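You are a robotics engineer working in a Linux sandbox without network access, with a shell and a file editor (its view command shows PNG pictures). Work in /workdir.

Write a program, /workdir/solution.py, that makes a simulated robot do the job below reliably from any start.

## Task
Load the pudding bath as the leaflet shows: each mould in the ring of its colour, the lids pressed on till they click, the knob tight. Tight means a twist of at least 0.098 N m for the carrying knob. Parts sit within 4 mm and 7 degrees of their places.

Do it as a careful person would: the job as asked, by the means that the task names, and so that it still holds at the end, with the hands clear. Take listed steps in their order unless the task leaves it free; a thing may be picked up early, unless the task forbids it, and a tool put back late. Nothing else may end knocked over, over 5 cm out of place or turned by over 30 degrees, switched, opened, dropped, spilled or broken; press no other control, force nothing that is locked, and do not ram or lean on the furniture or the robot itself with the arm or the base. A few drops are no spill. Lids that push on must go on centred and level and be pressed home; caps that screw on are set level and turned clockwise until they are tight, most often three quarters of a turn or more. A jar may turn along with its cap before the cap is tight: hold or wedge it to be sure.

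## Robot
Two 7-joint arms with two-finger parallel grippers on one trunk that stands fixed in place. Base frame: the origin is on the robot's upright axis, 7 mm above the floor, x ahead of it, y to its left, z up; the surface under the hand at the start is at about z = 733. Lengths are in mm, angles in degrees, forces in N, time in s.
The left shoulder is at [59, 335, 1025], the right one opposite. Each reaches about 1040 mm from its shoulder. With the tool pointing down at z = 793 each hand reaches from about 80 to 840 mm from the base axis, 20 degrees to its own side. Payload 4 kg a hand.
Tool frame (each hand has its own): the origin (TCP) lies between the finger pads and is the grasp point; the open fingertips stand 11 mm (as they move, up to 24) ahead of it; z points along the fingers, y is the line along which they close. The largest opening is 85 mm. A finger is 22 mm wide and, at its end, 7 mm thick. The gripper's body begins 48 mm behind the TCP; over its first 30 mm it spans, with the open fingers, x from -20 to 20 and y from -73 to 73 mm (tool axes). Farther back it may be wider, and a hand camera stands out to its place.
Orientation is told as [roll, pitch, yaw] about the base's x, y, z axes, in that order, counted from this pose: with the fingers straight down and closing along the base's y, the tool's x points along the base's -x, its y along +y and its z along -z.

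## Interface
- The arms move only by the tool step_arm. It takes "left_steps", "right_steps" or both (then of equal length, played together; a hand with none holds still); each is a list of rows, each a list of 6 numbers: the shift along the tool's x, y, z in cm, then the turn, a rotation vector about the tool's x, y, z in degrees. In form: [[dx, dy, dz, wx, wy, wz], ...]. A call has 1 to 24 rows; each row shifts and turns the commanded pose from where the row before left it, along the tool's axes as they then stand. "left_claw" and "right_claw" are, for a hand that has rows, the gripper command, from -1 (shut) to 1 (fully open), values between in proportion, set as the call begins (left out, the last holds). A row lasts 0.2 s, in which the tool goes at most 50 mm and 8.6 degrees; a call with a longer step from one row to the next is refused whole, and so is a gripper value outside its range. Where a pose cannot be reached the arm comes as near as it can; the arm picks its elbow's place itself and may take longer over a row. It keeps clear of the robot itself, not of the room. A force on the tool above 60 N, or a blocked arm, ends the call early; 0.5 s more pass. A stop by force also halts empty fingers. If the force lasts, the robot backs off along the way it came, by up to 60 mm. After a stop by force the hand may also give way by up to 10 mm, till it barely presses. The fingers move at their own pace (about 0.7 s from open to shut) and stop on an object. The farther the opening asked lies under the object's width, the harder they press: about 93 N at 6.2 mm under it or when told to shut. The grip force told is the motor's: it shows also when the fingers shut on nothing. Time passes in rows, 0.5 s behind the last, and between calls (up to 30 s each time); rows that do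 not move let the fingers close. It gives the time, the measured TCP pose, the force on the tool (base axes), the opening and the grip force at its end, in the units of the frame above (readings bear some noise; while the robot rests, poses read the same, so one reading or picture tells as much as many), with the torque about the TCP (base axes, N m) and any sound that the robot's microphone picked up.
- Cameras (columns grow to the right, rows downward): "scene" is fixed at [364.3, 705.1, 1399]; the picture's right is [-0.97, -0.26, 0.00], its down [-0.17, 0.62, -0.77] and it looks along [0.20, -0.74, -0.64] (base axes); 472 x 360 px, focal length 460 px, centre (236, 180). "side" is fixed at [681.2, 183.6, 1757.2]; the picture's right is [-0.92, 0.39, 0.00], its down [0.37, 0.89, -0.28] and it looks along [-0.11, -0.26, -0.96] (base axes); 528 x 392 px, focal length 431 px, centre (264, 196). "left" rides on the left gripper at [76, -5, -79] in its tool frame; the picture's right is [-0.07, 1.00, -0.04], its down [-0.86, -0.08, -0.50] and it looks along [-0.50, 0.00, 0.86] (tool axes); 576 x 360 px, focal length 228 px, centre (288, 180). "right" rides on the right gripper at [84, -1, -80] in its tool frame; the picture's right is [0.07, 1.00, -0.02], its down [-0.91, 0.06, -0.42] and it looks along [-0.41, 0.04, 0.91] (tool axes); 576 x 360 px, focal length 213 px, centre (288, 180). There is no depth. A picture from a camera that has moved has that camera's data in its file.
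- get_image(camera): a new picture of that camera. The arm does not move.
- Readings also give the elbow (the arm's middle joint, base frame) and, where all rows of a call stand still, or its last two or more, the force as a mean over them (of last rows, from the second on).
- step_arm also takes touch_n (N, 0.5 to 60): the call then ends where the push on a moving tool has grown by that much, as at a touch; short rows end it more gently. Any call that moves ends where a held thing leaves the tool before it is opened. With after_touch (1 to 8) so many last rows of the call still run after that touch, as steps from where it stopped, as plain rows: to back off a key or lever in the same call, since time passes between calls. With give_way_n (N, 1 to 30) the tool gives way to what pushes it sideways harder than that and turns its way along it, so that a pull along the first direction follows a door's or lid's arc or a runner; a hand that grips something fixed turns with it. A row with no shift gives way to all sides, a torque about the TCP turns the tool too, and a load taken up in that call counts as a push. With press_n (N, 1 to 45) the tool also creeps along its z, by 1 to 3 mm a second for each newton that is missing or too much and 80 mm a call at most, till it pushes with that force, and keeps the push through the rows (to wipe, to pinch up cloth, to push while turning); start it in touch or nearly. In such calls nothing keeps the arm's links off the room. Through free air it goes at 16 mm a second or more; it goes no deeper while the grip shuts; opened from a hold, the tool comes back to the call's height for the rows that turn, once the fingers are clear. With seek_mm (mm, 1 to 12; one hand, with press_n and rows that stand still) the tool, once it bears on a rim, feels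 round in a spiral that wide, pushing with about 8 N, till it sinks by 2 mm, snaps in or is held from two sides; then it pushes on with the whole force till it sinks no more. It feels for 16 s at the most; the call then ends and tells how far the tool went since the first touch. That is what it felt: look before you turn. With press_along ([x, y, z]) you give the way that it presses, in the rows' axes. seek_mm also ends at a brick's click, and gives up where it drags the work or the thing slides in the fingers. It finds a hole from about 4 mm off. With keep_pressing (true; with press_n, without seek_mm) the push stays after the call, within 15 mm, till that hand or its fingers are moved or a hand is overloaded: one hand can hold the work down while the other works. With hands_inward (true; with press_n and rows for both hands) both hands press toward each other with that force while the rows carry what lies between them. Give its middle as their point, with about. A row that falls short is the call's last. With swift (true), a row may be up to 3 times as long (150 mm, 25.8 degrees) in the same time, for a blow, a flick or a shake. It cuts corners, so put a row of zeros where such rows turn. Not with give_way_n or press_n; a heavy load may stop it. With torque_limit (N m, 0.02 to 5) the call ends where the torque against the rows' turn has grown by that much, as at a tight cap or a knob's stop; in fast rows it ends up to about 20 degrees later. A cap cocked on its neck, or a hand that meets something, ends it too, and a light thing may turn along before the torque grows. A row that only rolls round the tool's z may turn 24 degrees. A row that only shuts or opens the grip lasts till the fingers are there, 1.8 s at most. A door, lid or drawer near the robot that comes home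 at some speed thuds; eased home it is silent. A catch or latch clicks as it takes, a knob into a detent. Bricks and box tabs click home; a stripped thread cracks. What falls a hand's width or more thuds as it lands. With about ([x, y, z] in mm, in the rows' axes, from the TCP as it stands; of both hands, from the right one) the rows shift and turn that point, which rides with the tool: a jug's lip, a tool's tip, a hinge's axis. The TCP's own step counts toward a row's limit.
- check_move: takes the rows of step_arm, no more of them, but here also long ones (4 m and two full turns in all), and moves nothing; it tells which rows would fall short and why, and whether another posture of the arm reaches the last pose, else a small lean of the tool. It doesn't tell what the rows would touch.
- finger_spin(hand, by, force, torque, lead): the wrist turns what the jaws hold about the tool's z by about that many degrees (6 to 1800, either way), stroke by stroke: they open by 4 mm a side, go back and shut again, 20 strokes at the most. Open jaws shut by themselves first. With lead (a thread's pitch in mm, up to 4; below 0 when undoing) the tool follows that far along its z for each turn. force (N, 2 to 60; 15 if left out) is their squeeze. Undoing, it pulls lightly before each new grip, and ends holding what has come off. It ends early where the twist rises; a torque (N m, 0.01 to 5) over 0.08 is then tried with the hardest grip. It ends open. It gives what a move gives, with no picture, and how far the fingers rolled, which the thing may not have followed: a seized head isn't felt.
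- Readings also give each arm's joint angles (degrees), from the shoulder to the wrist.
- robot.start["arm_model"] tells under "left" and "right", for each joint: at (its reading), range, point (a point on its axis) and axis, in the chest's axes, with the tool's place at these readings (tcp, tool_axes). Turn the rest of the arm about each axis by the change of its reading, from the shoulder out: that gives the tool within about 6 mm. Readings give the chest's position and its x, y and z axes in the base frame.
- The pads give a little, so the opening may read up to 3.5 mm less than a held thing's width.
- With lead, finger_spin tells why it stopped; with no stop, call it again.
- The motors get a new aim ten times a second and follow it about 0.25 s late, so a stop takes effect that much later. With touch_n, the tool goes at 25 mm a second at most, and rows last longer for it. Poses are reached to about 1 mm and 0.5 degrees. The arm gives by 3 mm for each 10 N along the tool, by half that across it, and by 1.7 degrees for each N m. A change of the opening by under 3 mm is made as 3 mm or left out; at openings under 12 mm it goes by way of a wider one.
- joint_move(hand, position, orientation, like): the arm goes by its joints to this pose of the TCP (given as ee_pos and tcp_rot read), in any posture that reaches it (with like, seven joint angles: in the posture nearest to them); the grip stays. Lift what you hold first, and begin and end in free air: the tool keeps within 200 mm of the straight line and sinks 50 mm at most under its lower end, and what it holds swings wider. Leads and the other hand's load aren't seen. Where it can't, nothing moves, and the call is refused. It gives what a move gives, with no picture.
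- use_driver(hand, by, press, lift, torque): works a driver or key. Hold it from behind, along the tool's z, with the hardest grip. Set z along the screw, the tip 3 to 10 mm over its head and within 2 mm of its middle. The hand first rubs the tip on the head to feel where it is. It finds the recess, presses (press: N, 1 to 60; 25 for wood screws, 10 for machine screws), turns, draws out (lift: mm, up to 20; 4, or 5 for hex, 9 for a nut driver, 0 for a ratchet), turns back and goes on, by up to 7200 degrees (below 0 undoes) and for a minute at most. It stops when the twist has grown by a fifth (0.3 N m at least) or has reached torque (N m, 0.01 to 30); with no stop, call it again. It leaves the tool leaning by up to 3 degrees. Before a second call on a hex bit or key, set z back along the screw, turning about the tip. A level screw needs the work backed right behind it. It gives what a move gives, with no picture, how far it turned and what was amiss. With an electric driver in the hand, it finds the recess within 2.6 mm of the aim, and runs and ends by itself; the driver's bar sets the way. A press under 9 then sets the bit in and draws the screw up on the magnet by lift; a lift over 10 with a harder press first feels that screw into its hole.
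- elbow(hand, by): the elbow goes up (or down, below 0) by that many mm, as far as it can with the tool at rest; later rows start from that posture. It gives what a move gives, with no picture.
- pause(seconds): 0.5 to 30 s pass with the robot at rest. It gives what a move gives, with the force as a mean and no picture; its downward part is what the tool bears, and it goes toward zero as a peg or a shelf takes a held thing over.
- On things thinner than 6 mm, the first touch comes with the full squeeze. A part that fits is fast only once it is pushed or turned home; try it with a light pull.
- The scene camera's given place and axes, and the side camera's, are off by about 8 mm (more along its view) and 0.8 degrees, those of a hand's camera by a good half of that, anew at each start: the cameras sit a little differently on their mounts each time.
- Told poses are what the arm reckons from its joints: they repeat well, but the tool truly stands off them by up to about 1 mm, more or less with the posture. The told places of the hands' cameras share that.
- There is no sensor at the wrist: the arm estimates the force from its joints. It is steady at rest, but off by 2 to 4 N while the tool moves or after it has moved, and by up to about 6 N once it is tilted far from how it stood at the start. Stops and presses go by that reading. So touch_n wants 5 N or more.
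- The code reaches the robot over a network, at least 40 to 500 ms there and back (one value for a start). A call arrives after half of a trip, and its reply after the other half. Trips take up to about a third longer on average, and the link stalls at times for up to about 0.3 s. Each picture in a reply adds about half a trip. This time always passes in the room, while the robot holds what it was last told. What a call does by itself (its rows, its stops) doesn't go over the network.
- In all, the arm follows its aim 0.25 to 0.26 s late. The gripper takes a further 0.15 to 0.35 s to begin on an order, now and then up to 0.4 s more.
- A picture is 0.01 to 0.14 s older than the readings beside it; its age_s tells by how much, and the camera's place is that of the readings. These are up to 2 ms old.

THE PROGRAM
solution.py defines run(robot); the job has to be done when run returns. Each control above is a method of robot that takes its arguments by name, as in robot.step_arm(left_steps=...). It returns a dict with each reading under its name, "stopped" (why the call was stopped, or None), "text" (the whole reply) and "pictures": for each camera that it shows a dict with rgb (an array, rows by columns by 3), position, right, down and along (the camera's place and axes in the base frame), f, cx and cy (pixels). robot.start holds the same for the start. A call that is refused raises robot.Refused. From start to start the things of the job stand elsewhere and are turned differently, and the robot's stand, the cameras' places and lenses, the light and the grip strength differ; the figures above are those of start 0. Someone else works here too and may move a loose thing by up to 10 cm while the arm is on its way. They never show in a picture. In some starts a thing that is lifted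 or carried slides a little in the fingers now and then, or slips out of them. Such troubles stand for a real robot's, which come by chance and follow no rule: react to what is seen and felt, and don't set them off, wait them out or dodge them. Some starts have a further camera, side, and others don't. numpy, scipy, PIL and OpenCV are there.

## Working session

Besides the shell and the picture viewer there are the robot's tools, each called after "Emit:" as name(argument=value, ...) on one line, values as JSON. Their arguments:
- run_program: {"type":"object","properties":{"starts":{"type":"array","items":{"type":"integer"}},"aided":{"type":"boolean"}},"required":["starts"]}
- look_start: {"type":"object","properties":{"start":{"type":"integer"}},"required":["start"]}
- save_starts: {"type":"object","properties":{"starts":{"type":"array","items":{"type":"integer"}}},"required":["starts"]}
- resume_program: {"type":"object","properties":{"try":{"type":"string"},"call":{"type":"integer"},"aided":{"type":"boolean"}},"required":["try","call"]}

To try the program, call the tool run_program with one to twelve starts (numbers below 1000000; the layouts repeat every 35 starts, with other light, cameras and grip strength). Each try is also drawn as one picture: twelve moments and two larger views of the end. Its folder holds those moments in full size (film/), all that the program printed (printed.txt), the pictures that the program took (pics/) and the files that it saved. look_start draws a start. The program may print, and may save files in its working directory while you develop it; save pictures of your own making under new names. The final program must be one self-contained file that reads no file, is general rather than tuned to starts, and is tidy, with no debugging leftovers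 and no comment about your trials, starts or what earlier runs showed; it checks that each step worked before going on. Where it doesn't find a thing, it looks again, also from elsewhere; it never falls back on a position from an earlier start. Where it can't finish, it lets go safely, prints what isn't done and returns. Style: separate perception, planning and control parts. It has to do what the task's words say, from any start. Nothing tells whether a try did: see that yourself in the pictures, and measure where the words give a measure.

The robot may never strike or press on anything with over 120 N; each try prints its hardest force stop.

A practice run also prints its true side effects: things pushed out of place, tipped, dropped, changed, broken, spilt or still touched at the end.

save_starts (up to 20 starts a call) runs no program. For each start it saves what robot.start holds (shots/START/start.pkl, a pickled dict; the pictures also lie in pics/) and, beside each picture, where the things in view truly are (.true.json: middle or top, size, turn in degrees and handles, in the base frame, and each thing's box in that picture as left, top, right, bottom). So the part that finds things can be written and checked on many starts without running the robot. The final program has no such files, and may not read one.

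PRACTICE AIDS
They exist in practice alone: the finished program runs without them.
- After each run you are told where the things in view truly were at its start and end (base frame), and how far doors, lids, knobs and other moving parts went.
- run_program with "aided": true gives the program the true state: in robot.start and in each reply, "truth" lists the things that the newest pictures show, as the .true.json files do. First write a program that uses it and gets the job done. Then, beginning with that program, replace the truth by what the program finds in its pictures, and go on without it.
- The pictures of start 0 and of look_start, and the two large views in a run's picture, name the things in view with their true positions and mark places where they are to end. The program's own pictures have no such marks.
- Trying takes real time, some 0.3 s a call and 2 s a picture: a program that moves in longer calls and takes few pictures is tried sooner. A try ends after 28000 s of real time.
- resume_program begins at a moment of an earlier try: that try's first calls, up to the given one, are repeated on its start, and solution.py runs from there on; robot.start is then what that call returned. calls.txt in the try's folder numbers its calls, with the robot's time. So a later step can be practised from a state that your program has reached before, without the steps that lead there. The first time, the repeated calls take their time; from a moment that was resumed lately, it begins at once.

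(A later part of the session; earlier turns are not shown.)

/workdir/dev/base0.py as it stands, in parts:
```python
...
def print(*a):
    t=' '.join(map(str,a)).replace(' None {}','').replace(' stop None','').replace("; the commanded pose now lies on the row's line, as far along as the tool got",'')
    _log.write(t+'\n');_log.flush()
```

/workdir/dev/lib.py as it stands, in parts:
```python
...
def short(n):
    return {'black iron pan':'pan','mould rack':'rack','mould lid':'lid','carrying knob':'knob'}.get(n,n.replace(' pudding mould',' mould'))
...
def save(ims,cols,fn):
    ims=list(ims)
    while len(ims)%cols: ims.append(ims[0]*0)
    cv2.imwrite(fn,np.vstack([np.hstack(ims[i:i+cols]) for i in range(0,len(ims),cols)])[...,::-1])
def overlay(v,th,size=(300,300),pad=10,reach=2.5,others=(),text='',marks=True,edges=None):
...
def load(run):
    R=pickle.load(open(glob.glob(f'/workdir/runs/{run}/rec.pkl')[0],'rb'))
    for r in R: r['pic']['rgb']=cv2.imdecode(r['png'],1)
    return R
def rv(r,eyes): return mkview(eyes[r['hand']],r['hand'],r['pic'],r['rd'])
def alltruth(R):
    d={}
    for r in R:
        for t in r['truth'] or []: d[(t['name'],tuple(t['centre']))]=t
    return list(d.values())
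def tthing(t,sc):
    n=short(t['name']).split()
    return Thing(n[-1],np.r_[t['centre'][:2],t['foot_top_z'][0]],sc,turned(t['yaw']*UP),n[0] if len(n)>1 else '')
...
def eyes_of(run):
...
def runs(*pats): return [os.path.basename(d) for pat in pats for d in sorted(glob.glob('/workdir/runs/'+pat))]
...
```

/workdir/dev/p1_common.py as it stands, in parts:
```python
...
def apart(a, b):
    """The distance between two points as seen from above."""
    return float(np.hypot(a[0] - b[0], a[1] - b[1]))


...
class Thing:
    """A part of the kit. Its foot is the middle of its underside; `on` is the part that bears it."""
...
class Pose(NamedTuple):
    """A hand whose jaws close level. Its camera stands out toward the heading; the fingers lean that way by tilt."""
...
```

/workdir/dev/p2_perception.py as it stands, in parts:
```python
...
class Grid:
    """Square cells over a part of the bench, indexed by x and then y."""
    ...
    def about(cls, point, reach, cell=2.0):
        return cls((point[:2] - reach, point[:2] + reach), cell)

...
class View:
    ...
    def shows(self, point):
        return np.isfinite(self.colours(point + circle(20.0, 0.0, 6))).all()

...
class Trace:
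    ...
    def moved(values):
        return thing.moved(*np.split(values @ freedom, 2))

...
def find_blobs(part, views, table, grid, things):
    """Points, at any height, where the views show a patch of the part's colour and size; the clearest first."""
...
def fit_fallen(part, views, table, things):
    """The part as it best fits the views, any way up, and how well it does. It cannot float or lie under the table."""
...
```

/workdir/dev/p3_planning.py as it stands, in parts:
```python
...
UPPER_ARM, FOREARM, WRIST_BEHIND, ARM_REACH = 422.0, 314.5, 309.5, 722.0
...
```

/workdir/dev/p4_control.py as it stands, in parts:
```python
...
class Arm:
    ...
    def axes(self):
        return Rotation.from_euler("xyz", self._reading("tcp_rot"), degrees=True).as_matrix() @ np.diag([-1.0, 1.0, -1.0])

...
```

Emit:
run_program(starts=[64,66,91,92,93,94], aided=true)

```text
start 64: the program ran to its end; ended at 1482 s after 823 calls; force stops 0; side effects: none; picture: runs/049_start64/film.png
truly, at the start (base frame, mm): black iron pan middle [674.0, 23.0, 765.0], turned -81.0 degrees; mould rack middle [800.0, 11.0, 792.0], turned -91.0 degrees; red pudding mould middle [573.0, -124.0, 770.0], turned 69.0 degrees; yellow pudding mould middle [545.0, 128.0, 770.0], turned 107.0 degrees; green pudding mould middle [444.0, -267.0, 770.0], turned 46.0 degrees; blue pudding mould middle [488.0, 171.0, 770.0], turned -92.0 degrees; mould lid middle [565.0, 251.0, 759.0], turned 110.0 degrees; mould lid middle [735.0, -197.0, 759.0], turned -91.0 degrees; mould lid middle [527.0, -257.0, 759.0], turned 176.0 degrees; mould lid middle [628.0, -289.0, 759.0], turned 9.0 degrees; carrying knob middle [461.0, 0.0, 759.0], turned -4.0 degrees; lime pick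 middle [575.0, -372.0, 779.0], turned -94.0 degrees; tasting spoon middle [573.0, -423.0, 792.0], turned -94.0 degrees; lime pick middle [629.0, -376.0, 779.0], turned -94.0 degrees; tasting spoon middle [627.0, -426.0, 792.0], turned -94.0 degrees; lime pick middle [683.0, -379.0, 779.0], turned -94.0 degrees
truly, at the end (base frame, mm): black iron pan middle [674.0, 23.0, 765.0], turned -81.0 degrees; mould rack middle [674.0, 23.0, 798.0], turned -81.0 degrees; red pudding mould middle [658.0, 132.0, 782.0], turned -80.0 degrees; yellow pudding mould middle [665.0, 70.0, 782.0], turned 103.0 degrees; green pudding mould middle [681.0, -23.0, 782.0], turned 93.0 degrees; blue pudding mould middle [691.0, -87.0, 782.0], turned -91.0 degrees; mould lid middle [658.0, 132.0, 812.0], turned 102.0 degrees; mould lid middle [560.0, 150.0, 760.0], turned 124.0 degrees; mould lid middle [665.0, 70.0, 812.0], turned -131.0 degrees; mould lid middle [681.0, -23.0, 812.0], turned 66.0 degrees; carrying knob middle [461.0, 0.0, 759.0], turned -4.0 degrees; tasting spoon middle [573.0, -423.0, 792.0], turned -94.0 degrees; lime pick middle [575.0, -372.0, 779.0], turned -94.0 degrees; orange pudding pot middle [529.0, -524.0, 771.0], turned -152.0 degrees; tasting spoon middle [627.0, -426.0, 792.0], turned -94.0 degrees; lime pick middle [629.0, -376.0, 779.0], turned -94.0 degrees
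Mishap: the red mould slipped out of the fingers.
Mishap: the lid slipped out of the fingers.
Mishap: the lid did not come to stand.
Mishap: no lid is to be seen.
Mishap: no lid is to be seen.
Mishap: no lid is to be seen.
Mishap: no lid is to be seen.
Mishap: no lid is to be seen.
Mishap: no lid is to be seen.
Mishap: no lid is to be seen.
Mishap: no lid is to be seen.
Not done: lid onto the blue mould; knob onto the post; knob tight; rack square in the pan.
calls 823 pics 290 cpu 251

start 66: the program ran to its end; ended at 1740 s after 783 calls; force stops 0; side effects: none; picture: runs/049_start66/film.png
truly, at the start (base frame, mm): black iron pan middle [611.0, -20.0, 750.0], turned -69.0 degrees; mould rack middle [747.0, 13.0, 777.0], turned 97.0 degrees; red pudding mould middle [642.0, 221.0, 754.0], turned 16.0 degrees; yellow pudding mould middle [504.0, -77.0, 754.0], turned -134.0 degrees; green pudding mould middle [435.0, -146.0, 754.0], turned 76.0 degrees; blue pudding mould middle [445.0, 19.0, 754.0], turned -179.0 degrees; mould lid middle [371.0, 86.0, 743.0], turned -44.0 degrees; mould lid middle [450.0, 181.0, 743.0], turned 72.0 degrees; mould lid middle [571.0, -322.0, 743.0], turned 14.0 degrees; mould lid middle [721.0, -255.0, 743.0], turned -163.0 degrees; carrying knob middle [650.0, -338.0, 744.0], turned 144.0 degrees; lime pick middle [590.0, -429.0, 765.0], turned -71.0 degrees; lime pick middle [642.0, -413.0, 765.0], turned -71.0 degrees; tasting spoon middle [605.0, -481.0, 778.0], turned -71.0 degrees; tasting spoon middle [659.0, -463.0, 778.0], turned -71.0 degrees; lime pick middle [695.0, -395.0, 765.0], turned -71.0 degrees
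truly, at the end (base frame, mm): black iron pan middle [611.0, -20.0, 750.0], turned -69.0 degrees; mould rack middle [610.0, -21.0, 782.0], turned -70.0 degrees; red pudding mould middle [571.0, 84.0, 767.0], turned 69.0 degrees; yellow pudding mould middle [594.0, 24.0, 767.0], turned -125.0 degrees; green pudding mould middle [628.0, -66.0, 767.0], turned 110.0 degrees; blue pudding mould middle [650.0, -125.0, 767.0], turned -156.0 degrees; mould lid middle [594.0, 24.0, 797.0], turned -43.0 degrees; mould lid middle [571.0, 84.0, 797.0], turned 65.0 degrees; mould lid middle [650.0, -125.0, 797.0], turned 32.0 degrees; mould lid middle [628.0, -66.0, 797.0], turned -168.0 degrees; carrying knob middle [610.0, -21.0, 831.0], turned 177.0 degrees; lime pick middle [590.0, -429.0, 765.0], turned -71.0 degrees; tasting spoon middle [605.0, -481.0, 778.0], turned -71.0 degrees; lime pick middle [642.0, -413.0, 765.0], turned -71.0 degrees; orange pudding pot middle [550.0, -586.0, 756.0], turned -68.0 degrees; tasting spoon middle [659.0, -463.0, 778.0], turned -71.0 degrees
Mishap: the rack slipped out of the fingers.
Mishap: the red mould slipped out of the fingers.
Mishap: the blue mould slipped out of the fingers.
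Mishap: the lid slipped out of the fingers.
Mishap: the knob slipped out of the fingers.
The pudding bath is loaded.
calls 783 pics 187 cpu 233

start 91: the program ran to its end; ended at 1622 s after 808 calls; force stops 0; side effects: none; picture: runs/049_start91/film.png
truly, at the start (base frame, mm): black iron pan middle [595.0, 127.0, 763.0], turned -84.0 degrees; mould rack middle [730.0, 133.0, 789.0], turned -81.0 degrees; red pudding mould middle [423.0, 213.0, 768.0], turned 22.0 degrees; yellow pudding mould middle [460.0, -27.0, 768.0], turned -37.0 degrees; green pudding mould middle [423.0, 56.0, 768.0], turned 46.0 degrees; blue pudding mould middle [634.0, 328.0, 768.0], turned -156.0 degrees; mould lid middle [702.0, 354.0, 756.0], turned 137.0 degrees; mould lid middle [327.0, 189.0, 756.0], turned -112.0 degrees; mould lid middle [781.0, -88.0, 756.0], turned -97.0 degrees; mould lid middle [606.0, -142.0, 756.0], turned -46.0 degrees; carrying knob middle [392.0, -135.0, 757.0], turned 95.0 degrees; lime pick middle [510.0, -294.0, 777.0], turned -66.0 degrees; lime pick middle [559.0, -272.0, 777.0], turned -66.0 degrees; lime pick middle [608.0, -251.0, 777.0], turned -66.0 degrees; tasting spoon middle [531.0, -343.0, 790.0], turned -66.0 degrees; tasting spoon middle [580.0, -322.0, 790.0], turned -66.0 degrees
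truly, at the end (base frame, mm): black iron pan middle [595.0, 127.0, 763.0], turned -84.0 degrees; mould rack middle [594.0, 128.0, 795.0], turned -84.0 degrees; red pudding mould middle [582.0, 237.0, 780.0], turned 27.0 degrees; yellow pudding mould middle [589.0, 174.0, 780.0], turned -34.0 degrees; green pudding mould middle [598.0, 81.0, 780.0], turned 44.0 degrees; blue pudding mould middle [605.0, 19.0, 780.0], turned 144.0 degrees; mould lid middle [582.0, 237.0, 810.0], turned 122.0 degrees; mould lid middle [589.0, 174.0, 810.0], turned -120.0 degrees; mould lid middle [605.0, 19.0, 810.0], turned -126.0 degrees; mould lid middle [598.0, 81.0, 810.0], turned -17.0 degrees; carrying knob middle [594.0, 128.0, 842.0], turned 14.0 degrees; tasting spoon middle [531.0, -343.0, 790.0], turned -66.0 degrees; orange pudding pot middle [501.0, -429.0, 771.0], turned -63.0 degrees; lime pick middle [510.0, -294.0, 777.0], turned -66.0 degrees; tasting spoon middle [580.0, -322.0, 790.0], turned -66.0 degrees; lime pick middle [559.0, -272.0, 777.0], turned -66.0 degrees
Mishap: the views of the rack do not agree.
Mishap: the rack slipped out of the fingers.
Mishap: the green mould slipped out of the fingers.
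Mishap: the lid slipped out of the fingers.
Mishap: the knob slipped out of the fingers.
The pudding bath is loaded.
calls 808 pics 189 cpu 202

start 92: the program ran to its end; ended at 1712 s after 889 calls; force stops 0; side effects: none; picture: runs/049_start92/film.png
truly, at the start (base frame, mm): black iron pan middle [648.0, 62.0, 756.0], turned -88.0 degrees; mould rack middle [752.0, 79.0, 783.0], turned -87.0 degrees; red pudding mould middle [361.0, 114.0, 761.0], turned 74.0 degrees; yellow pudding mould middle [553.0, 148.0, 761.0], turned -71.0 degrees; green pudding mould middle [445.0, -118.0, 761.0], turned -14.0 degrees; blue pudding mould middle [448.0, 114.0, 761.0], turned 171.0 degrees; mould lid middle [425.0, 271.0, 749.0], turned -142.0 degrees; mould lid middle [694.0, 299.0, 749.0], turned 80.0 degrees; mould lid middle [708.0, -153.0, 749.0], turned -99.0 degrees; mould lid middle [620.0, -217.0, 749.0], turned -135.0 degrees; carrying knob middle [788.0, -209.0, 750.0], turned 16.0 degrees; lime pick middle [584.0, -299.0, 771.0], turned -96.0 degrees; tasting spoon middle [580.0, -351.0, 784.0], turned -96.0 degrees; lime pick middle [639.0, -304.0, 771.0], turned -96.0 degrees; tasting spoon middle [635.0, -356.0, 784.0], turned -96.0 degrees; lime pick middle [694.0, -310.0, 771.0], turned -96.0 degrees
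truly, at the end (base frame, mm): black iron pan middle [648.0, 62.0, 756.0], turned -88.0 degrees; mould rack middle [647.0, 62.0, 788.0], turned -88.0 degrees; red pudding mould middle [642.0, 173.0, 773.0], turned 138.0 degrees; yellow pudding mould middle [645.0, 110.0, 773.0], turned -93.0 degrees; green pudding mould middle [648.0, 14.0, 773.0], turned 6.0 degrees; blue pudding mould middle [652.0, -50.0, 773.0], turned 158.0 degrees; mould lid middle [652.0, -50.0, 803.0], turned -164.0 degrees; mould lid middle [642.0, 173.0, 803.0], turned 73.0 degrees; mould lid middle [645.0, 110.0, 803.0], turned -62.0 degrees; mould lid middle [648.0, 14.0, 803.0], turned -12.0 degrees; carrying knob middle [647.0, 62.0, 836.0], turned -8.0 degrees; orange pudding pot middle [511.0, -474.0, 764.0], turned -53.0 degrees; tasting spoon middle [580.0, -351.0, 784.0], turned -96.0 degrees; lime pick middle [584.0, -299.0, 771.0], turned -96.0 degrees; tasting spoon middle [635.0, -356.0, 784.0], turned -96.0 degrees; pink pudding pot middle [527.0, -579.0, 764.0], turned -119.0 degrees
Mishap: the red mould slipped out of the fingers.
Mishap: the fingers did not get hold of the red mould.
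Mishap: the lid slipped out of the fingers.
Mishap: the knob slipped out of the fingers.
Mishap: the knob is not where it was.
The pudding bath is loaded.
calls 889 pics 205 cpu 262

start 93: the program ran to its end; ended at 1547 s after 825 calls; force stops 0; side effects: none; picture: runs/049_start93/film.png
truly, at the start (base frame, mm): black iron pan middle [642.0, 57.0, 760.0], turned -93.0 degrees; mould rack middle [745.0, 72.0, 788.0], turned -94.0 degrees; red pudding mould middle [797.0, -209.0, 765.0], turned 138.0 degrees; yellow pudding mould middle [608.0, 335.0, 765.0], turned -33.0 degrees; green pudding mould middle [560.0, 191.0, 765.0], turned 100.0 degrees; blue pudding mould middle [545.0, 28.0, 765.0], turned 67.0 degrees; mould lid middle [454.0, 149.0, 753.0], turned -178.0 degrees; mould lid middle [435.0, 39.0, 753.0], turned 17.0 degrees; mould lid middle [470.0, -116.0, 753.0], turned 26.0 degrees; mould lid middle [563.0, -178.0, 753.0], turned -162.0 degrees; carrying knob middle [456.0, 307.0, 754.0], turned 41.0 degrees; lime pick middle [576.0, -315.0, 774.0], turned -67.0 degrees; lime pick middle [626.0, -293.0, 774.0], turned -66.0 degrees; tasting spoon middle [597.0, -362.0, 787.0], turned -67.0 degrees; lime pick middle [677.0, -271.0, 774.0], turned -67.0 degrees; tasting spoon middle [647.0, -340.0, 787.0], turned -67.0 degrees
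truly, at the end (base frame, mm): black iron pan middle [642.0, 57.0, 760.0], turned -92.0 degrees; mould rack middle [644.0, 58.0, 793.0], turned -92.0 degrees; red pudding mould middle [648.0, 171.0, 777.0], turned -132.0 degrees; yellow pudding mould middle [645.0, 105.0, 777.0], turned -75.0 degrees; green pudding mould middle [642.0, 9.0, 777.0], turned 70.0 degrees; blue pudding mould middle [640.0, -56.0, 777.0], turned 72.0 degrees; mould lid middle [648.0, 171.0, 808.0], turned -171.0 degrees; mould lid middle [645.0, 105.0, 808.0], turned 16.0 degrees; mould lid middle [640.0, -56.0, 808.0], turned 21.0 degrees; mould lid middle [642.0, 9.0, 808.0], turned -142.0 degrees; carrying knob middle [412.0, 232.0, 756.0], turned -102.0 degrees; orange pudding pot middle [469.0, -434.0, 766.0], turned -145.0 degrees; lime pick middle [576.0, -315.0, 774.0], turned -67.0 degrees; pink pudding pot middle [458.0, -573.0, 766.0], turned -82.0 degrees; tasting spoon middle [647.0, -340.0, 787.0], turned -67.0 degrees; spoon caddy middle [636.0, -314.0, 750.0], turned -67.0 degrees
Mishap: the rack slipped out of the fingers.
Mishap: the red mould slipped out of the fingers.
Mishap: the lid slipped out of the fingers.
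Mishap: the knob slipped out of the fingers.
Mishap: the right hand was stopped on its way.
Mishap: the right hand was stopped on its way.
Mishap: the right hand was stopped on its way.
Mishap: the right hand was stopped on its way.
Mishap: the right hand was stopped on its way.
Mishap: the right hand was stopped on its way.
Mishap: the right hand was stopped on its way.
Not done: knob onto the post; knob tight; rack square in the pan.
calls 825 pics 285 cpu 370

start 94: the program ran to its end; ended at 1436 s after 799 calls; force stops 0; side effects: none; picture: runs/049_start94/film.png
truly, at the start (base frame, mm): black iron pan middle [660.0, -139.0, 755.0], turned 82.0 degrees; mould rack middle [769.0, -132.0, 783.0], turned -97.0 degrees; red pudding mould middle [525.0, -206.0, 760.0], turned -151.0 degrees; yellow pudding mould middle [690.0, 113.0, 760.0], turned 175.0 degrees; green pudding mould middle [419.0, -156.0, 760.0], turned -150.0 degrees; blue pudding mould middle [501.0, -90.0, 760.0], turned 46.0 degrees; mould lid middle [544.0, 59.0, 748.0], turned -32.0 degrees; mould lid middle [570.0, -45.0, 748.0], turned 78.0 degrees; mould lid middle [350.0, -284.0, 748.0], turned 138.0 degrees; mould lid middle [540.0, -404.0, 748.0], turned 32.0 degrees; carrying knob middle [665.0, -397.0, 749.0], turned 84.0 degrees; lime pick middle [566.0, -502.0, 770.0], turned -105.0 degrees; lime pick middle [618.0, -518.0, 770.0], turned -105.0 degrees; tasting spoon middle [550.0, -555.0, 784.0], turned -105.0 degrees; tasting spoon middle [605.0, -570.0, 784.0], turned -105.0 degrees; lime pick middle [675.0, -533.0, 770.0], turned -105.0 degrees
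truly, at the end (base frame, mm): black iron pan middle [660.0, -139.0, 755.0], turned 82.0 degrees; mould rack middle [660.0, -139.0, 789.0], turned -98.0 degrees; red pudding mould middle [678.0, -24.0, 773.0], turned -144.0 degrees; yellow pudding mould middle [667.0, -89.0, 773.0], turned 140.0 degrees; green pudding mould middle [653.0, -187.0, 773.0], turned -146.0 degrees; blue pudding mould middle [644.0, -253.0, 773.0], turned 99.0 degrees; mould lid middle [667.0, -89.0, 804.0], turned -40.0 degrees; mould lid middle [678.0, -24.0, 804.0], turned 75.0 degrees; mould lid middle [644.0, -253.0, 804.0], turned 138.0 degrees; mould lid middle [653.0, -187.0, 804.0], turned 86.0 degrees; carrying knob middle [387.0, -230.0, 751.0], turned 104.0 degrees; lime pick middle [566.0, -502.0, 770.0], turned -105.0 degrees; tasting spoon middle [550.0, -555.0, 784.0], turned -105.0 degrees; orange pudding pot middle [456.0, -612.0, 761.0], turned -48.0 degrees; lime pick middle [618.0, -518.0, 770.0], turned -105.0 degrees; tasting spoon middle [605.0, -570.0, 784.0], turned -105.0 degrees
Mishap: the blue mould slipped out of the fingers.
Mishap: the lid slipped out of the fingers.
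Mishap: the left hand was stopped on its way.
Mishap: the knob slipped out of the fingers.
Mishap: the left hand was stopped on its way.
Mishap: the left hand was stopped on its way.
Mishap: the left hand was stopped on its way.
Mishap: the left hand was stopped on its way.
Mishap: the left hand was stopped on its way.
Mishap: the left hand was stopped on its way.
Mishap: the left hand was stopped on its way.
Not done: knob onto the post; knob tight; rack square in the pan.
calls 799 pics 283 cpu 327
```

```bash
cd /workdir/dev && for s in 93 94; do L=../runs/049_start$s/log.txt; grep -m2 -B4 "was stopped on its way" $L | cut -c1-330; echo; done; L=../runs/049_start64/log.txt; n=$(grep -n "RIGHT lid" $L | head -1| cut -d: -f1); tail -n +$n $L | grep -v "^      \|measure" | grep -v "^   #" | cut -c1-260 | head -14; sed -n '/    def go(/,/    def look(/p' p4_control.py;  sed -n '/    def follow(/,/^$/p' p4_control.py
```

```text
   #534 pic 158 right 
  = find_fallen ['knob [425.7, 228.8, 756.6] yaw 77.1 lean 92.4 | err [13.7, -3.2, 21.6] tyaw -102 ttilt 90']
  = plan_righting !! RIGHT knob 92 r h-13 t55 > h-33 t-35 c4
   #535 t962 r x14 [399.6, 235.0, 848.4] h-10.7 t53.5 F [0.2, -1.1, 2.1] Mz 0.01 gap 46.80 0.10  ['right hand out of reach, approached as far as the arm can: row 12 (row 12: the arm would meet the other arm; s']
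!! TROUBLE stand_up the right hand was stopped on its way
--
      knob [426.1, 228.6, 757.2] yaw 81.9 lean 94.4 | err [14.1, -3.4, 22.2] tyaw -102 ttilt 90
>> stand_up:knob
  = plan_righting !! RIGHT knob 94 r h-13 t55 > h-33 t-35 c5
   #583 t1059 r x14 [400.1, 235.5, 848.3] h-11.2 t53.5 F [1.1, -1.5, 0.3] Mz 0.08 gap 46.80 0.00  ['right hand out of reach, approached as far as the arm can: row 12 (row 12: the arm would meet the other arm; s']
!! TROUBLE stand_up the right hand was stopped on its way

      lid [391.2, -280.7, 733.7] yaw 0.0 lean 0.0 | err [-0.8, 0.3, -1.3] tyaw 140 ttilt 0
>> close_mould:blue mould
>> close_mould:blue mould/approach:lid
   #377 t640 l x19 [405.4, 392.9, 1029.6] h-1.4 t0.0 F [-0.7, -1.2, -3.3] Mz -0.02 gap 13.60 0.10  
!! TROUBLE approach the left hand was stopped on its way
--
   #514 pic 156 left 
  = find_fallen ['knob [399.8, -225.9, 749.6] yaw 101.1 lean 87.8 | err [12.8, 4.1, 18.6] tyaw 104 ttilt 90']
  = plan_righting !! RIGHT knob 88 l h11 t55 > h31 t-35 c4
   #515 t880 l x14 [374.7, -231.4, 849.1] h4.4 t49.6 F [-2.9, 0.1, -4.0] Mz -0.22 gap 47.60 0.00  ['left hand out of reach, approached as far as the arm can: row 12 (row 12: the arm would meet the other arm; sh']
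!! TROUBLE stand_up the left hand was stopped on its way

  = plan_righting !! RIGHT lid 141 l h-58 t35 > h-91 t-35 c23
>> stand_up:lid/inspect:lid
  = find_fallen ['lid [523.5, 109.0, 769.1] yaw -95.7 lean 138.7 | err [-6.5, 2.0, 40.1] tyaw 58 ttilt 142']
  = find_fallen ['lid [523.7, 109.1, 769.4] yaw -168.8 lean 139.1 | err [-6.3, 2.1, 40.4] tyaw 58 ttilt 142']
  = plan_righting !! RIGHT lid 139 l h-16 t-5 > h35 t55 c22
>> stand_up:lid/inspect:lid
  = find_fallen []
!! TROUBLE stand_up the lid did not come to stand
>> survey
  = find_fallen []
>> survey/inspect:lid
  = find_fallen []
  = survey 
>> close_mould:yellow mould
    def go(self, pose, gap=None):
        self.other.park()
        if self.contortion > 110 and not self.load:
            self.park()
        self._travel(pose, gap)

    def look(self, pose=None):
    def follow(self, poses, gap=None, pace=1.0, **options):
        """Goes through the poses, easing in and out. Returns whether it was stopped on the way."""
        way = [self.pose, *poses]
        spans = [max(np.linalg.norm(b.tcp - a.tcp) / ROW_SHIFT, np.hypot(b.heading - a.heading, b.tilt - a.tilt) / ROW_TURN)
                 for a, b in zip(way, way[1:])]
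        marks = np.cumsum([0.0, *spans]) / pace + 1e-6 * np.arange(len(way))
        speeds = [1.0] if marks[-1] < 0.3 else [0.5, *[1.0] * int(marks[-1]), 0.5]
        tcp, axes, rows = self.tcp, self.axes, []
        for place in np.interp(np.cumsum(speeds) / sum(speeds) * marks[-1], marks, np.arange(len(way))):
            leg = min(int(place), len(way) - 2)
            pose = way[leg].blend(way[leg + 1], place - leg)
            turn = Rotation.from_matrix(axes.T @ pose.axes).as_rotvec(degrees=True)
            turn *= min(1.0, 8.5 / (np.linalg.norm(turn) + 1e-9))
            rows.append([*(pose.tcp - tcp) @ axes / 10, *turn])
            tcp, axes = pose.tcp, axes @ turned(turn)
        return self._send(rows + [STILL], gap, **options)
```

```bash
cd /workdir/dev && sed -n '/    def _travel(/,/    def go(/p;/    def close_on(/,/^$/p' p4_control.py;  sed -n '/    def _send(/,/^$/p' p4_control.py; grep -A1 "#37[4-6] \|#378 " ../runs/049_start94/log.txt | grep "^   #" | cut -c1-200; cat > t40.py <<'EOF'
from t38 import *
run='049_start64';R=load(run);eyes,s=eyes_of(run);T=eyes['left'].table
I=[r for r in R if r['tag']=='stand_up:lid/inspect:lid'][-4:];vs=[rv(r,eyes) for r in I]
tr=alltruth(I);t=min((t for t in tr if t['name']=='mould lid'),key=lambda t:apart(t['centre'],[560,150]));print(t['centre'],t['tilt'])
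th=[tthing(x,s) for x in tr if x is not t and short(x['name']).split()[-1] in ('pan','rack','mould','lid','knob')]
lid=Thing('lid',np.array([530,110,T+10.]),s);g=Grid.about(lid.foot,130.)
print(np.round(find_blobs(lid,vs,T,g,th)))
p=np.array(t['centre'],float);near=[v for v in vs if v.shows(p)];print(len(near))
a,m=fit_fallen(lid.moved(p-lid.middle),near,T,th);print(a,m.lean,m.middle)
save([overlay(v,m,(250,250),25,marks=False,edges=outline) for v in vs],4,'a.png')
EOF
python t40.py
```

```text
    def _travel(self, pose, gap):
        way = route(self.scene, self.hand, self.pose, pose, self.gap if gap is None else gap, self.load)
        if self.follow(way, gap, pace=0.6 if self.load else 1.0) or np.linalg.norm(self.tcp - pose.tcp) > 12:
            raise Trouble(f"the {self.hand} hand was stopped on its way")

    def park(self):
        rest = rest_pose(self.hand, self.scene.table)
        if apart(self.tcp, rest.tcp) > 20:
            self._travel(rest, NARROW)
        if self.contortion > 70:
            self.untwist()

    def go(self, pose, gap=None):
    def close_on(self, part, pose, width):
        """Comes down round the part from over it and shuts the fingers on it."""
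        if self.descend(pose.tcp, (self.tcp[2] - pose.tcp[2] - 8, 6, 0)):
            self.shift(2.5 * UP)
            if self.tcp[2] > pose.tcp[2] + 5:
                raise Trouble(f"the fingers met something over the {part.name}")
        self.set_gap(width - HOLDS[part.kind].squeeze)
        if not self.grips(width):
            self.set_gap(width + 10)
            raise Trouble(f"the fingers did not get hold of the {part.name}")

    def _send(self, rows, gap=None, **options):
        """Plays the rows. Returns whether they were cut short. A torque limit holds over all the calls that they take."""
        if gap is not None:
            options[f"{self.hand}_claw"] = float(np.clip(gap / 42.5 - 1, -1, 1))
        most_twist = self.twist + options.get("torque_limit", np.inf)
        for part in np.array_split(np.array(rows, float), -(-len(rows) // CALL_ROWS)):
            stopped = self.link.call("step_arm", **{f"{self.hand}_steps": part.tolist()}, **options)["stopped"]
            self._heading = self.pose.heading
            if stopped or self.twist > most_twist:
                return True
        return False

    def _send(self, rows, gap=None, **options):
        stopped = super()._send(rows, gap, **options)
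        if self.load:
            load, (foot, axes) = self.load, self._lie
            load.foot, load.axes = self.tcp + self.axes @ foot, self.axes @ axes
            if not self.grips(self._width):
                self.load = None
                self.scene.lose(load)
                raise Trouble(f"the {load.name} slipped out of the fingers")
        return stopped

   #374 pic 108 left 
   #375 t631 l x6 [397.2, -278.7, 899.4] h-60.5 t3.2 F [-0.6, 22.4, -10.8] Mz 0.09 gap 13.60 0.10  
   #376 pic 109 left 
   #378 t642 l x8 [416.2, 148.7, 992.1] h0.2 t10.3 F [-2.0, 0.7, -1.0] Mz -0.10 gap 13.60 0.00  
   #379 pic 110 left 
[560.0, 150.0, 760.0] 142
[[400.  10. 800.]
 [652. 106. 784.]
 [626. 126. 808.]
 [474. -14. 824.]
 [540. -20. 832.]
 [658.  26. 776.]
 [480.  62. 832.]]
3
0.7581965665832966 141.03723434357673 [559.27688098 150.56558636 759.92895146]
```

View /workdir/dev/a.png

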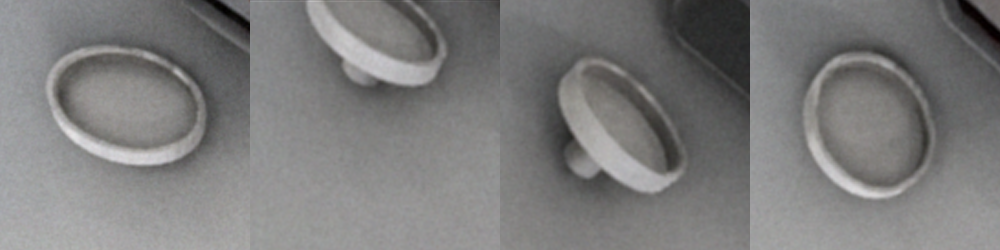

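```bash
cd /workdir/dev && sed -n '/^def wrist_of/,/^def bends_well/p;/^def drawn_in/,/^def hand_points/p;/^def plan_transfer/,/^def plan_strokes/p;/^def free_spots/,/^def rightings/p;/^def rest_pose/,$p' p3_planning.py; cat > t41.py <<'EOF'
from lib import *
X=[]
for run in runs('03*','04*'):
    f=f'/workdir/runs/{run}/log.txt'
    if not os.path.exists(f): continue
    far=(0,)
    for l in open(f):
        if m:=re.match(r'\s+#(\d+) t\d+ (\w) x\d+ (\[.*?\]) h(\S+) t(\S+) F (\[.*?\])',l):
            p,F=eval(m[3]),eval(m[6]);c=-p[1] if m[2]=='l' else p[1]
            if p[2]>880 and np.linalg.norm(F)>14 and 'press' not in l and 'touch' not in l and p[0]<560: print(run,l.strip()[:110])
            if c>far[0]: far=(round(c),round(p[0]),run[:3]+run[9:])
    X.append(far)
print(sorted(X)[::-1][:22])
EOF
python t41.py; grep -m1 -B30 "#375 " ../runs/049_start94/log.txt | grep "#37[0-4]\|Transfer\|refresh" | cut -c1-200
```

```text
def wrist_of(hand, pose):
    """Where the wrist is, counted from the shoulder."""
    return pose.tcp - WRIST_BEHIND * pose.axes[:, 2] - shoulder(hand)


def reaches(hand, *poses):
    return all(np.linalg.norm(wrist_of(hand, pose)) < ARM_REACH for pose in poses)


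def bends_well(hand, pose):
def drawn_in(hand, pose):
    """The pose, brought toward the shoulder until the arm reaches it."""
    while not reaches(hand, pose):
        pose = pose.shifted(-4.0 * toward(outward(hand, pose.tcp)))
    return pose


def hand_points(gap):
def plan_transfer(scene, thing, goal):
    """The best way for one hand to take the thing and set it down as `goal` stands; None if there is none.

    A round part may be set down at any heading. How a rack is taken fixes how it is set down.
    """
    plans, others = [], scene.things(thing, thing.on, goal.on if thing.kind != "mould" else None)
    turn, keeps_turn = wrap(goal.yaw - thing.yaw), thing.kind == "rack"
    for hand, tilt in itertools.product(SIDE, TILTS + FAR_TILTS if thing.lean < 4 else STEEP_TILTS[2:]):
        picks = outward(hand, thing.foot) + HEADINGS
        picks += (bearing(thing.axes[:, 2]) - picks + 5) % 10 - 5
        pick_costs = pose_costs(scene, hand, [grasp_pose(thing, heading, tilt) for heading in picks],
                                width_of(thing) + HOLDS[thing.kind].margin, others, scene.table + 105 - thing.foot[2])
        tilts = tilt - np.array([thing.slant(heading) for heading in picks])
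        steep = np.maximum(tilts - TILTS[-1], 0)
        pick_costs += (toward(picks + 90) @ thing.axes[:, 2] / 0.03) ** 2
        pick_costs += np.where(np.abs(tilts - 24) < 36, np.abs(tilts) / 7 + steep, np.inf)
        if not np.isfinite(pick_costs).any():
            continue
        for places in (picks + turn, picks + turn - 360 * np.sign(turn)) if keeps_turn else (outward(hand, goal.foot) + HEADINGS,):
            poses = [grasp_pose(goal, *angles) for angles in zip(places, tilts)]
            place_costs = pose_costs(scene, hand, poses, width_of(thing) + 10, others, 60.0)
            place_costs += np.minimum(steep, 2) * [not bends_well(hand, pose) for pose in poses]
            costs = pick_costs[:, None] + place_costs + np.abs(picks[:, None] - places) / 300
            if keeps_turn:
                costs[~np.eye(len(picks), dtype=bool)] = np.inf
            i, j = np.unravel_index(costs.argmin(), costs.shape)
            stretch = (apart(shoulder(hand), thing.foot) + apart(shoulder(hand), goal.foot)) / 400
            plans.append(Transfer(hand, tilt, picks[i], places[j], costs[i, j] + stretch))
    return min((plan for plan in plans if np.isfinite(plan.cost)), key=lambda plan: plan.cost, default=None)


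def first_transfer(scene, thing, goals):
    """The plan for the first of the goals to which the thing can be brought, and that goal."""
    for goal in goals:
        plan = plan_transfer(scene, thing, goal)
        if plan:
            return plan, goal
    raise Trouble(f"no hand can move the {thing.name}")


def plan_reach(scene, thing, pose_for, gap):
    """The best hand and pose, out of pose_for(heading, tilt), for working on a thing where it stands."""
    options = []
    for hand, tilt in itertools.product(SIDE, TILTS):
        poses = [pose_for(heading, tilt) for heading in outward(hand, thing.foot) + HEADINGS]
        costs = pose_costs(scene, hand, poses, gap, scene.things(thing, thing.on), 20.0)
        options.append((costs.min() + tilt / 4 + apart(shoulder(hand), thing.foot) / 400, hand, poses[costs.argmin()]))
    cost, hand, pose = min(options, key=lambda option: option[0])
    if not np.isfinite(cost):
        raise Trouble(f"no hand can get at the {thing.name}")
    return hand, pose


def plan_strokes(knob):
def free_spots(scene, part):
    """The part as it would stand on free places that both hands reach, the nearest first."""
    spots = Grid(((400, -300), (640, 300)), 10.0).points.reshape(-1, 3) + scene.table * UP
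    room = np.minimum(clearance(spots[:, None], scene.things(part)), scene.clutter.distance_of(spots))
    chosen = []
    for spot in spots[np.argsort(-room)][:np.sum(room > 55)]:
        if all(apart(spot, shoulder(hand)) < 680 for hand in SIDE) and all(apart(spot, other) > 70 for other in chosen):
            chosen.append(spot)
    return [replace(part, foot=spot, axes=np.eye(3), on=None) for spot in sorted(chosen, key=lambda spot: apart(spot, part.foot))]


def rightings(scene, part, by_body):
def rest_pose(hand, table):
    return Pose(np.array([400.0, 400.0 * SIDE[hand], table + 250.0]), 0.0, 0.0)


049_start94 #375 t631 l x6 [397.2, -278.7, 899.4] h-60.5 t3.2 F [-0.6, 22.4, -10.8] Mz 0.09 gap 13.60 0.10
[(335, 699, '043190'), (291, 260, '04994'), (286, 655, '043213'), (275, 697, '04966'), (266, 539, '043182'), (250, 280, '04993'), (245, 320, '04890'), (242, 301, '04865'), (210, 547, '043189'), (208, 498, '031106'), (208, 375, '032109'), (206, 530, '032116'), (204, 448, '032114'), (203, 343, '043180'), (201, 550, '043187'), (200, 431, '032110'), (198, 752, '04964'), (196, 441, '04867'), (193, 441, '04991'), (191, 535, '042178'), (190, 530, '031108'), (185, 439, '04869')]
   #370 pic 106 left 
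   #371 t626 l x6 [335.5, -178.1, 865.9] h-61.9 t27.8 F [-2.6, -0.6, -1.2] Mz 0.00 gap 13.60 0.00  
   #372 pic 107 left 
   #373 t628 l x6 [471.0, -177.4, 859.0] h-61.6 t22.2 F [-1.9, -0.8, -1.7] Mz 0.06 gap 13.60 0.10  
   #374 pic 108 left 
```

```bash
cd /workdir/dev && cat > t42.py <<'EOF'
from lib import *
ok={};bad=set()
for run in runs('0[234]*'):
    f=f'/workdir/runs/{run}/log.txt'
    if not os.path.exists(f): continue
    for l in open(f):
        if m:=re.match(r'\s+#(\d+) t\d+ (\w) x\d+ (\[.*?\]) h(\S+) t(\S+) F',l):
            P=Pose(np.array(eval(m[3])),float(m[4]),float(m[5]));w=P.tcp-WRIST_BEHIND*P.axes[:,2];y=w[1]*(1 if m[2]=='l' else -1)
            if 'would meet' in l: bad.add((int(round(w[0],-1)),int(round(y,-1)),l[l.index('would meet')+11:][:14]))
            else: k=int(round(y/100)*100);ok[k]=min(ok.get(k,999),round(w[0]))
print(sorted(ok.items()));print(sorted(bad))
EOF
python t42.py; sed -n '/    def contortion/,/^$/p;/    def untwist/,/^$/p' p4_control.py
```

```text
[(-300, 134), (-200, 117), (-100, 146), (0, 166), (100, 206), (200, 296), (300, 345), (400, 392), (500, 470), (600, 521), (700, 525)]
[(120, -240, 'the other arm;'), (130, -260, 'the other arm;'), (140, -260, 'the other arm;'), (140, -250, 'the other arm;'), (160, -280, 'the other arm;'), (160, -270, 'the other arm;')]
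    def contortion(self):
        """How far the shoulder or the wrist has swung toward its other side, where it has little room left."""
        return float(np.abs(self._reading("joint angles")[[0, 4]]).max())

    def untwist(self):
        """Takes an easy posture with the tool where it is."""
        self.link.call("joint_move", hand=self.hand, position=self.tcp.tolist(),
                       orientation=self._reading("tcp_rot").tolist(), like=EASY_POSTURE)
```

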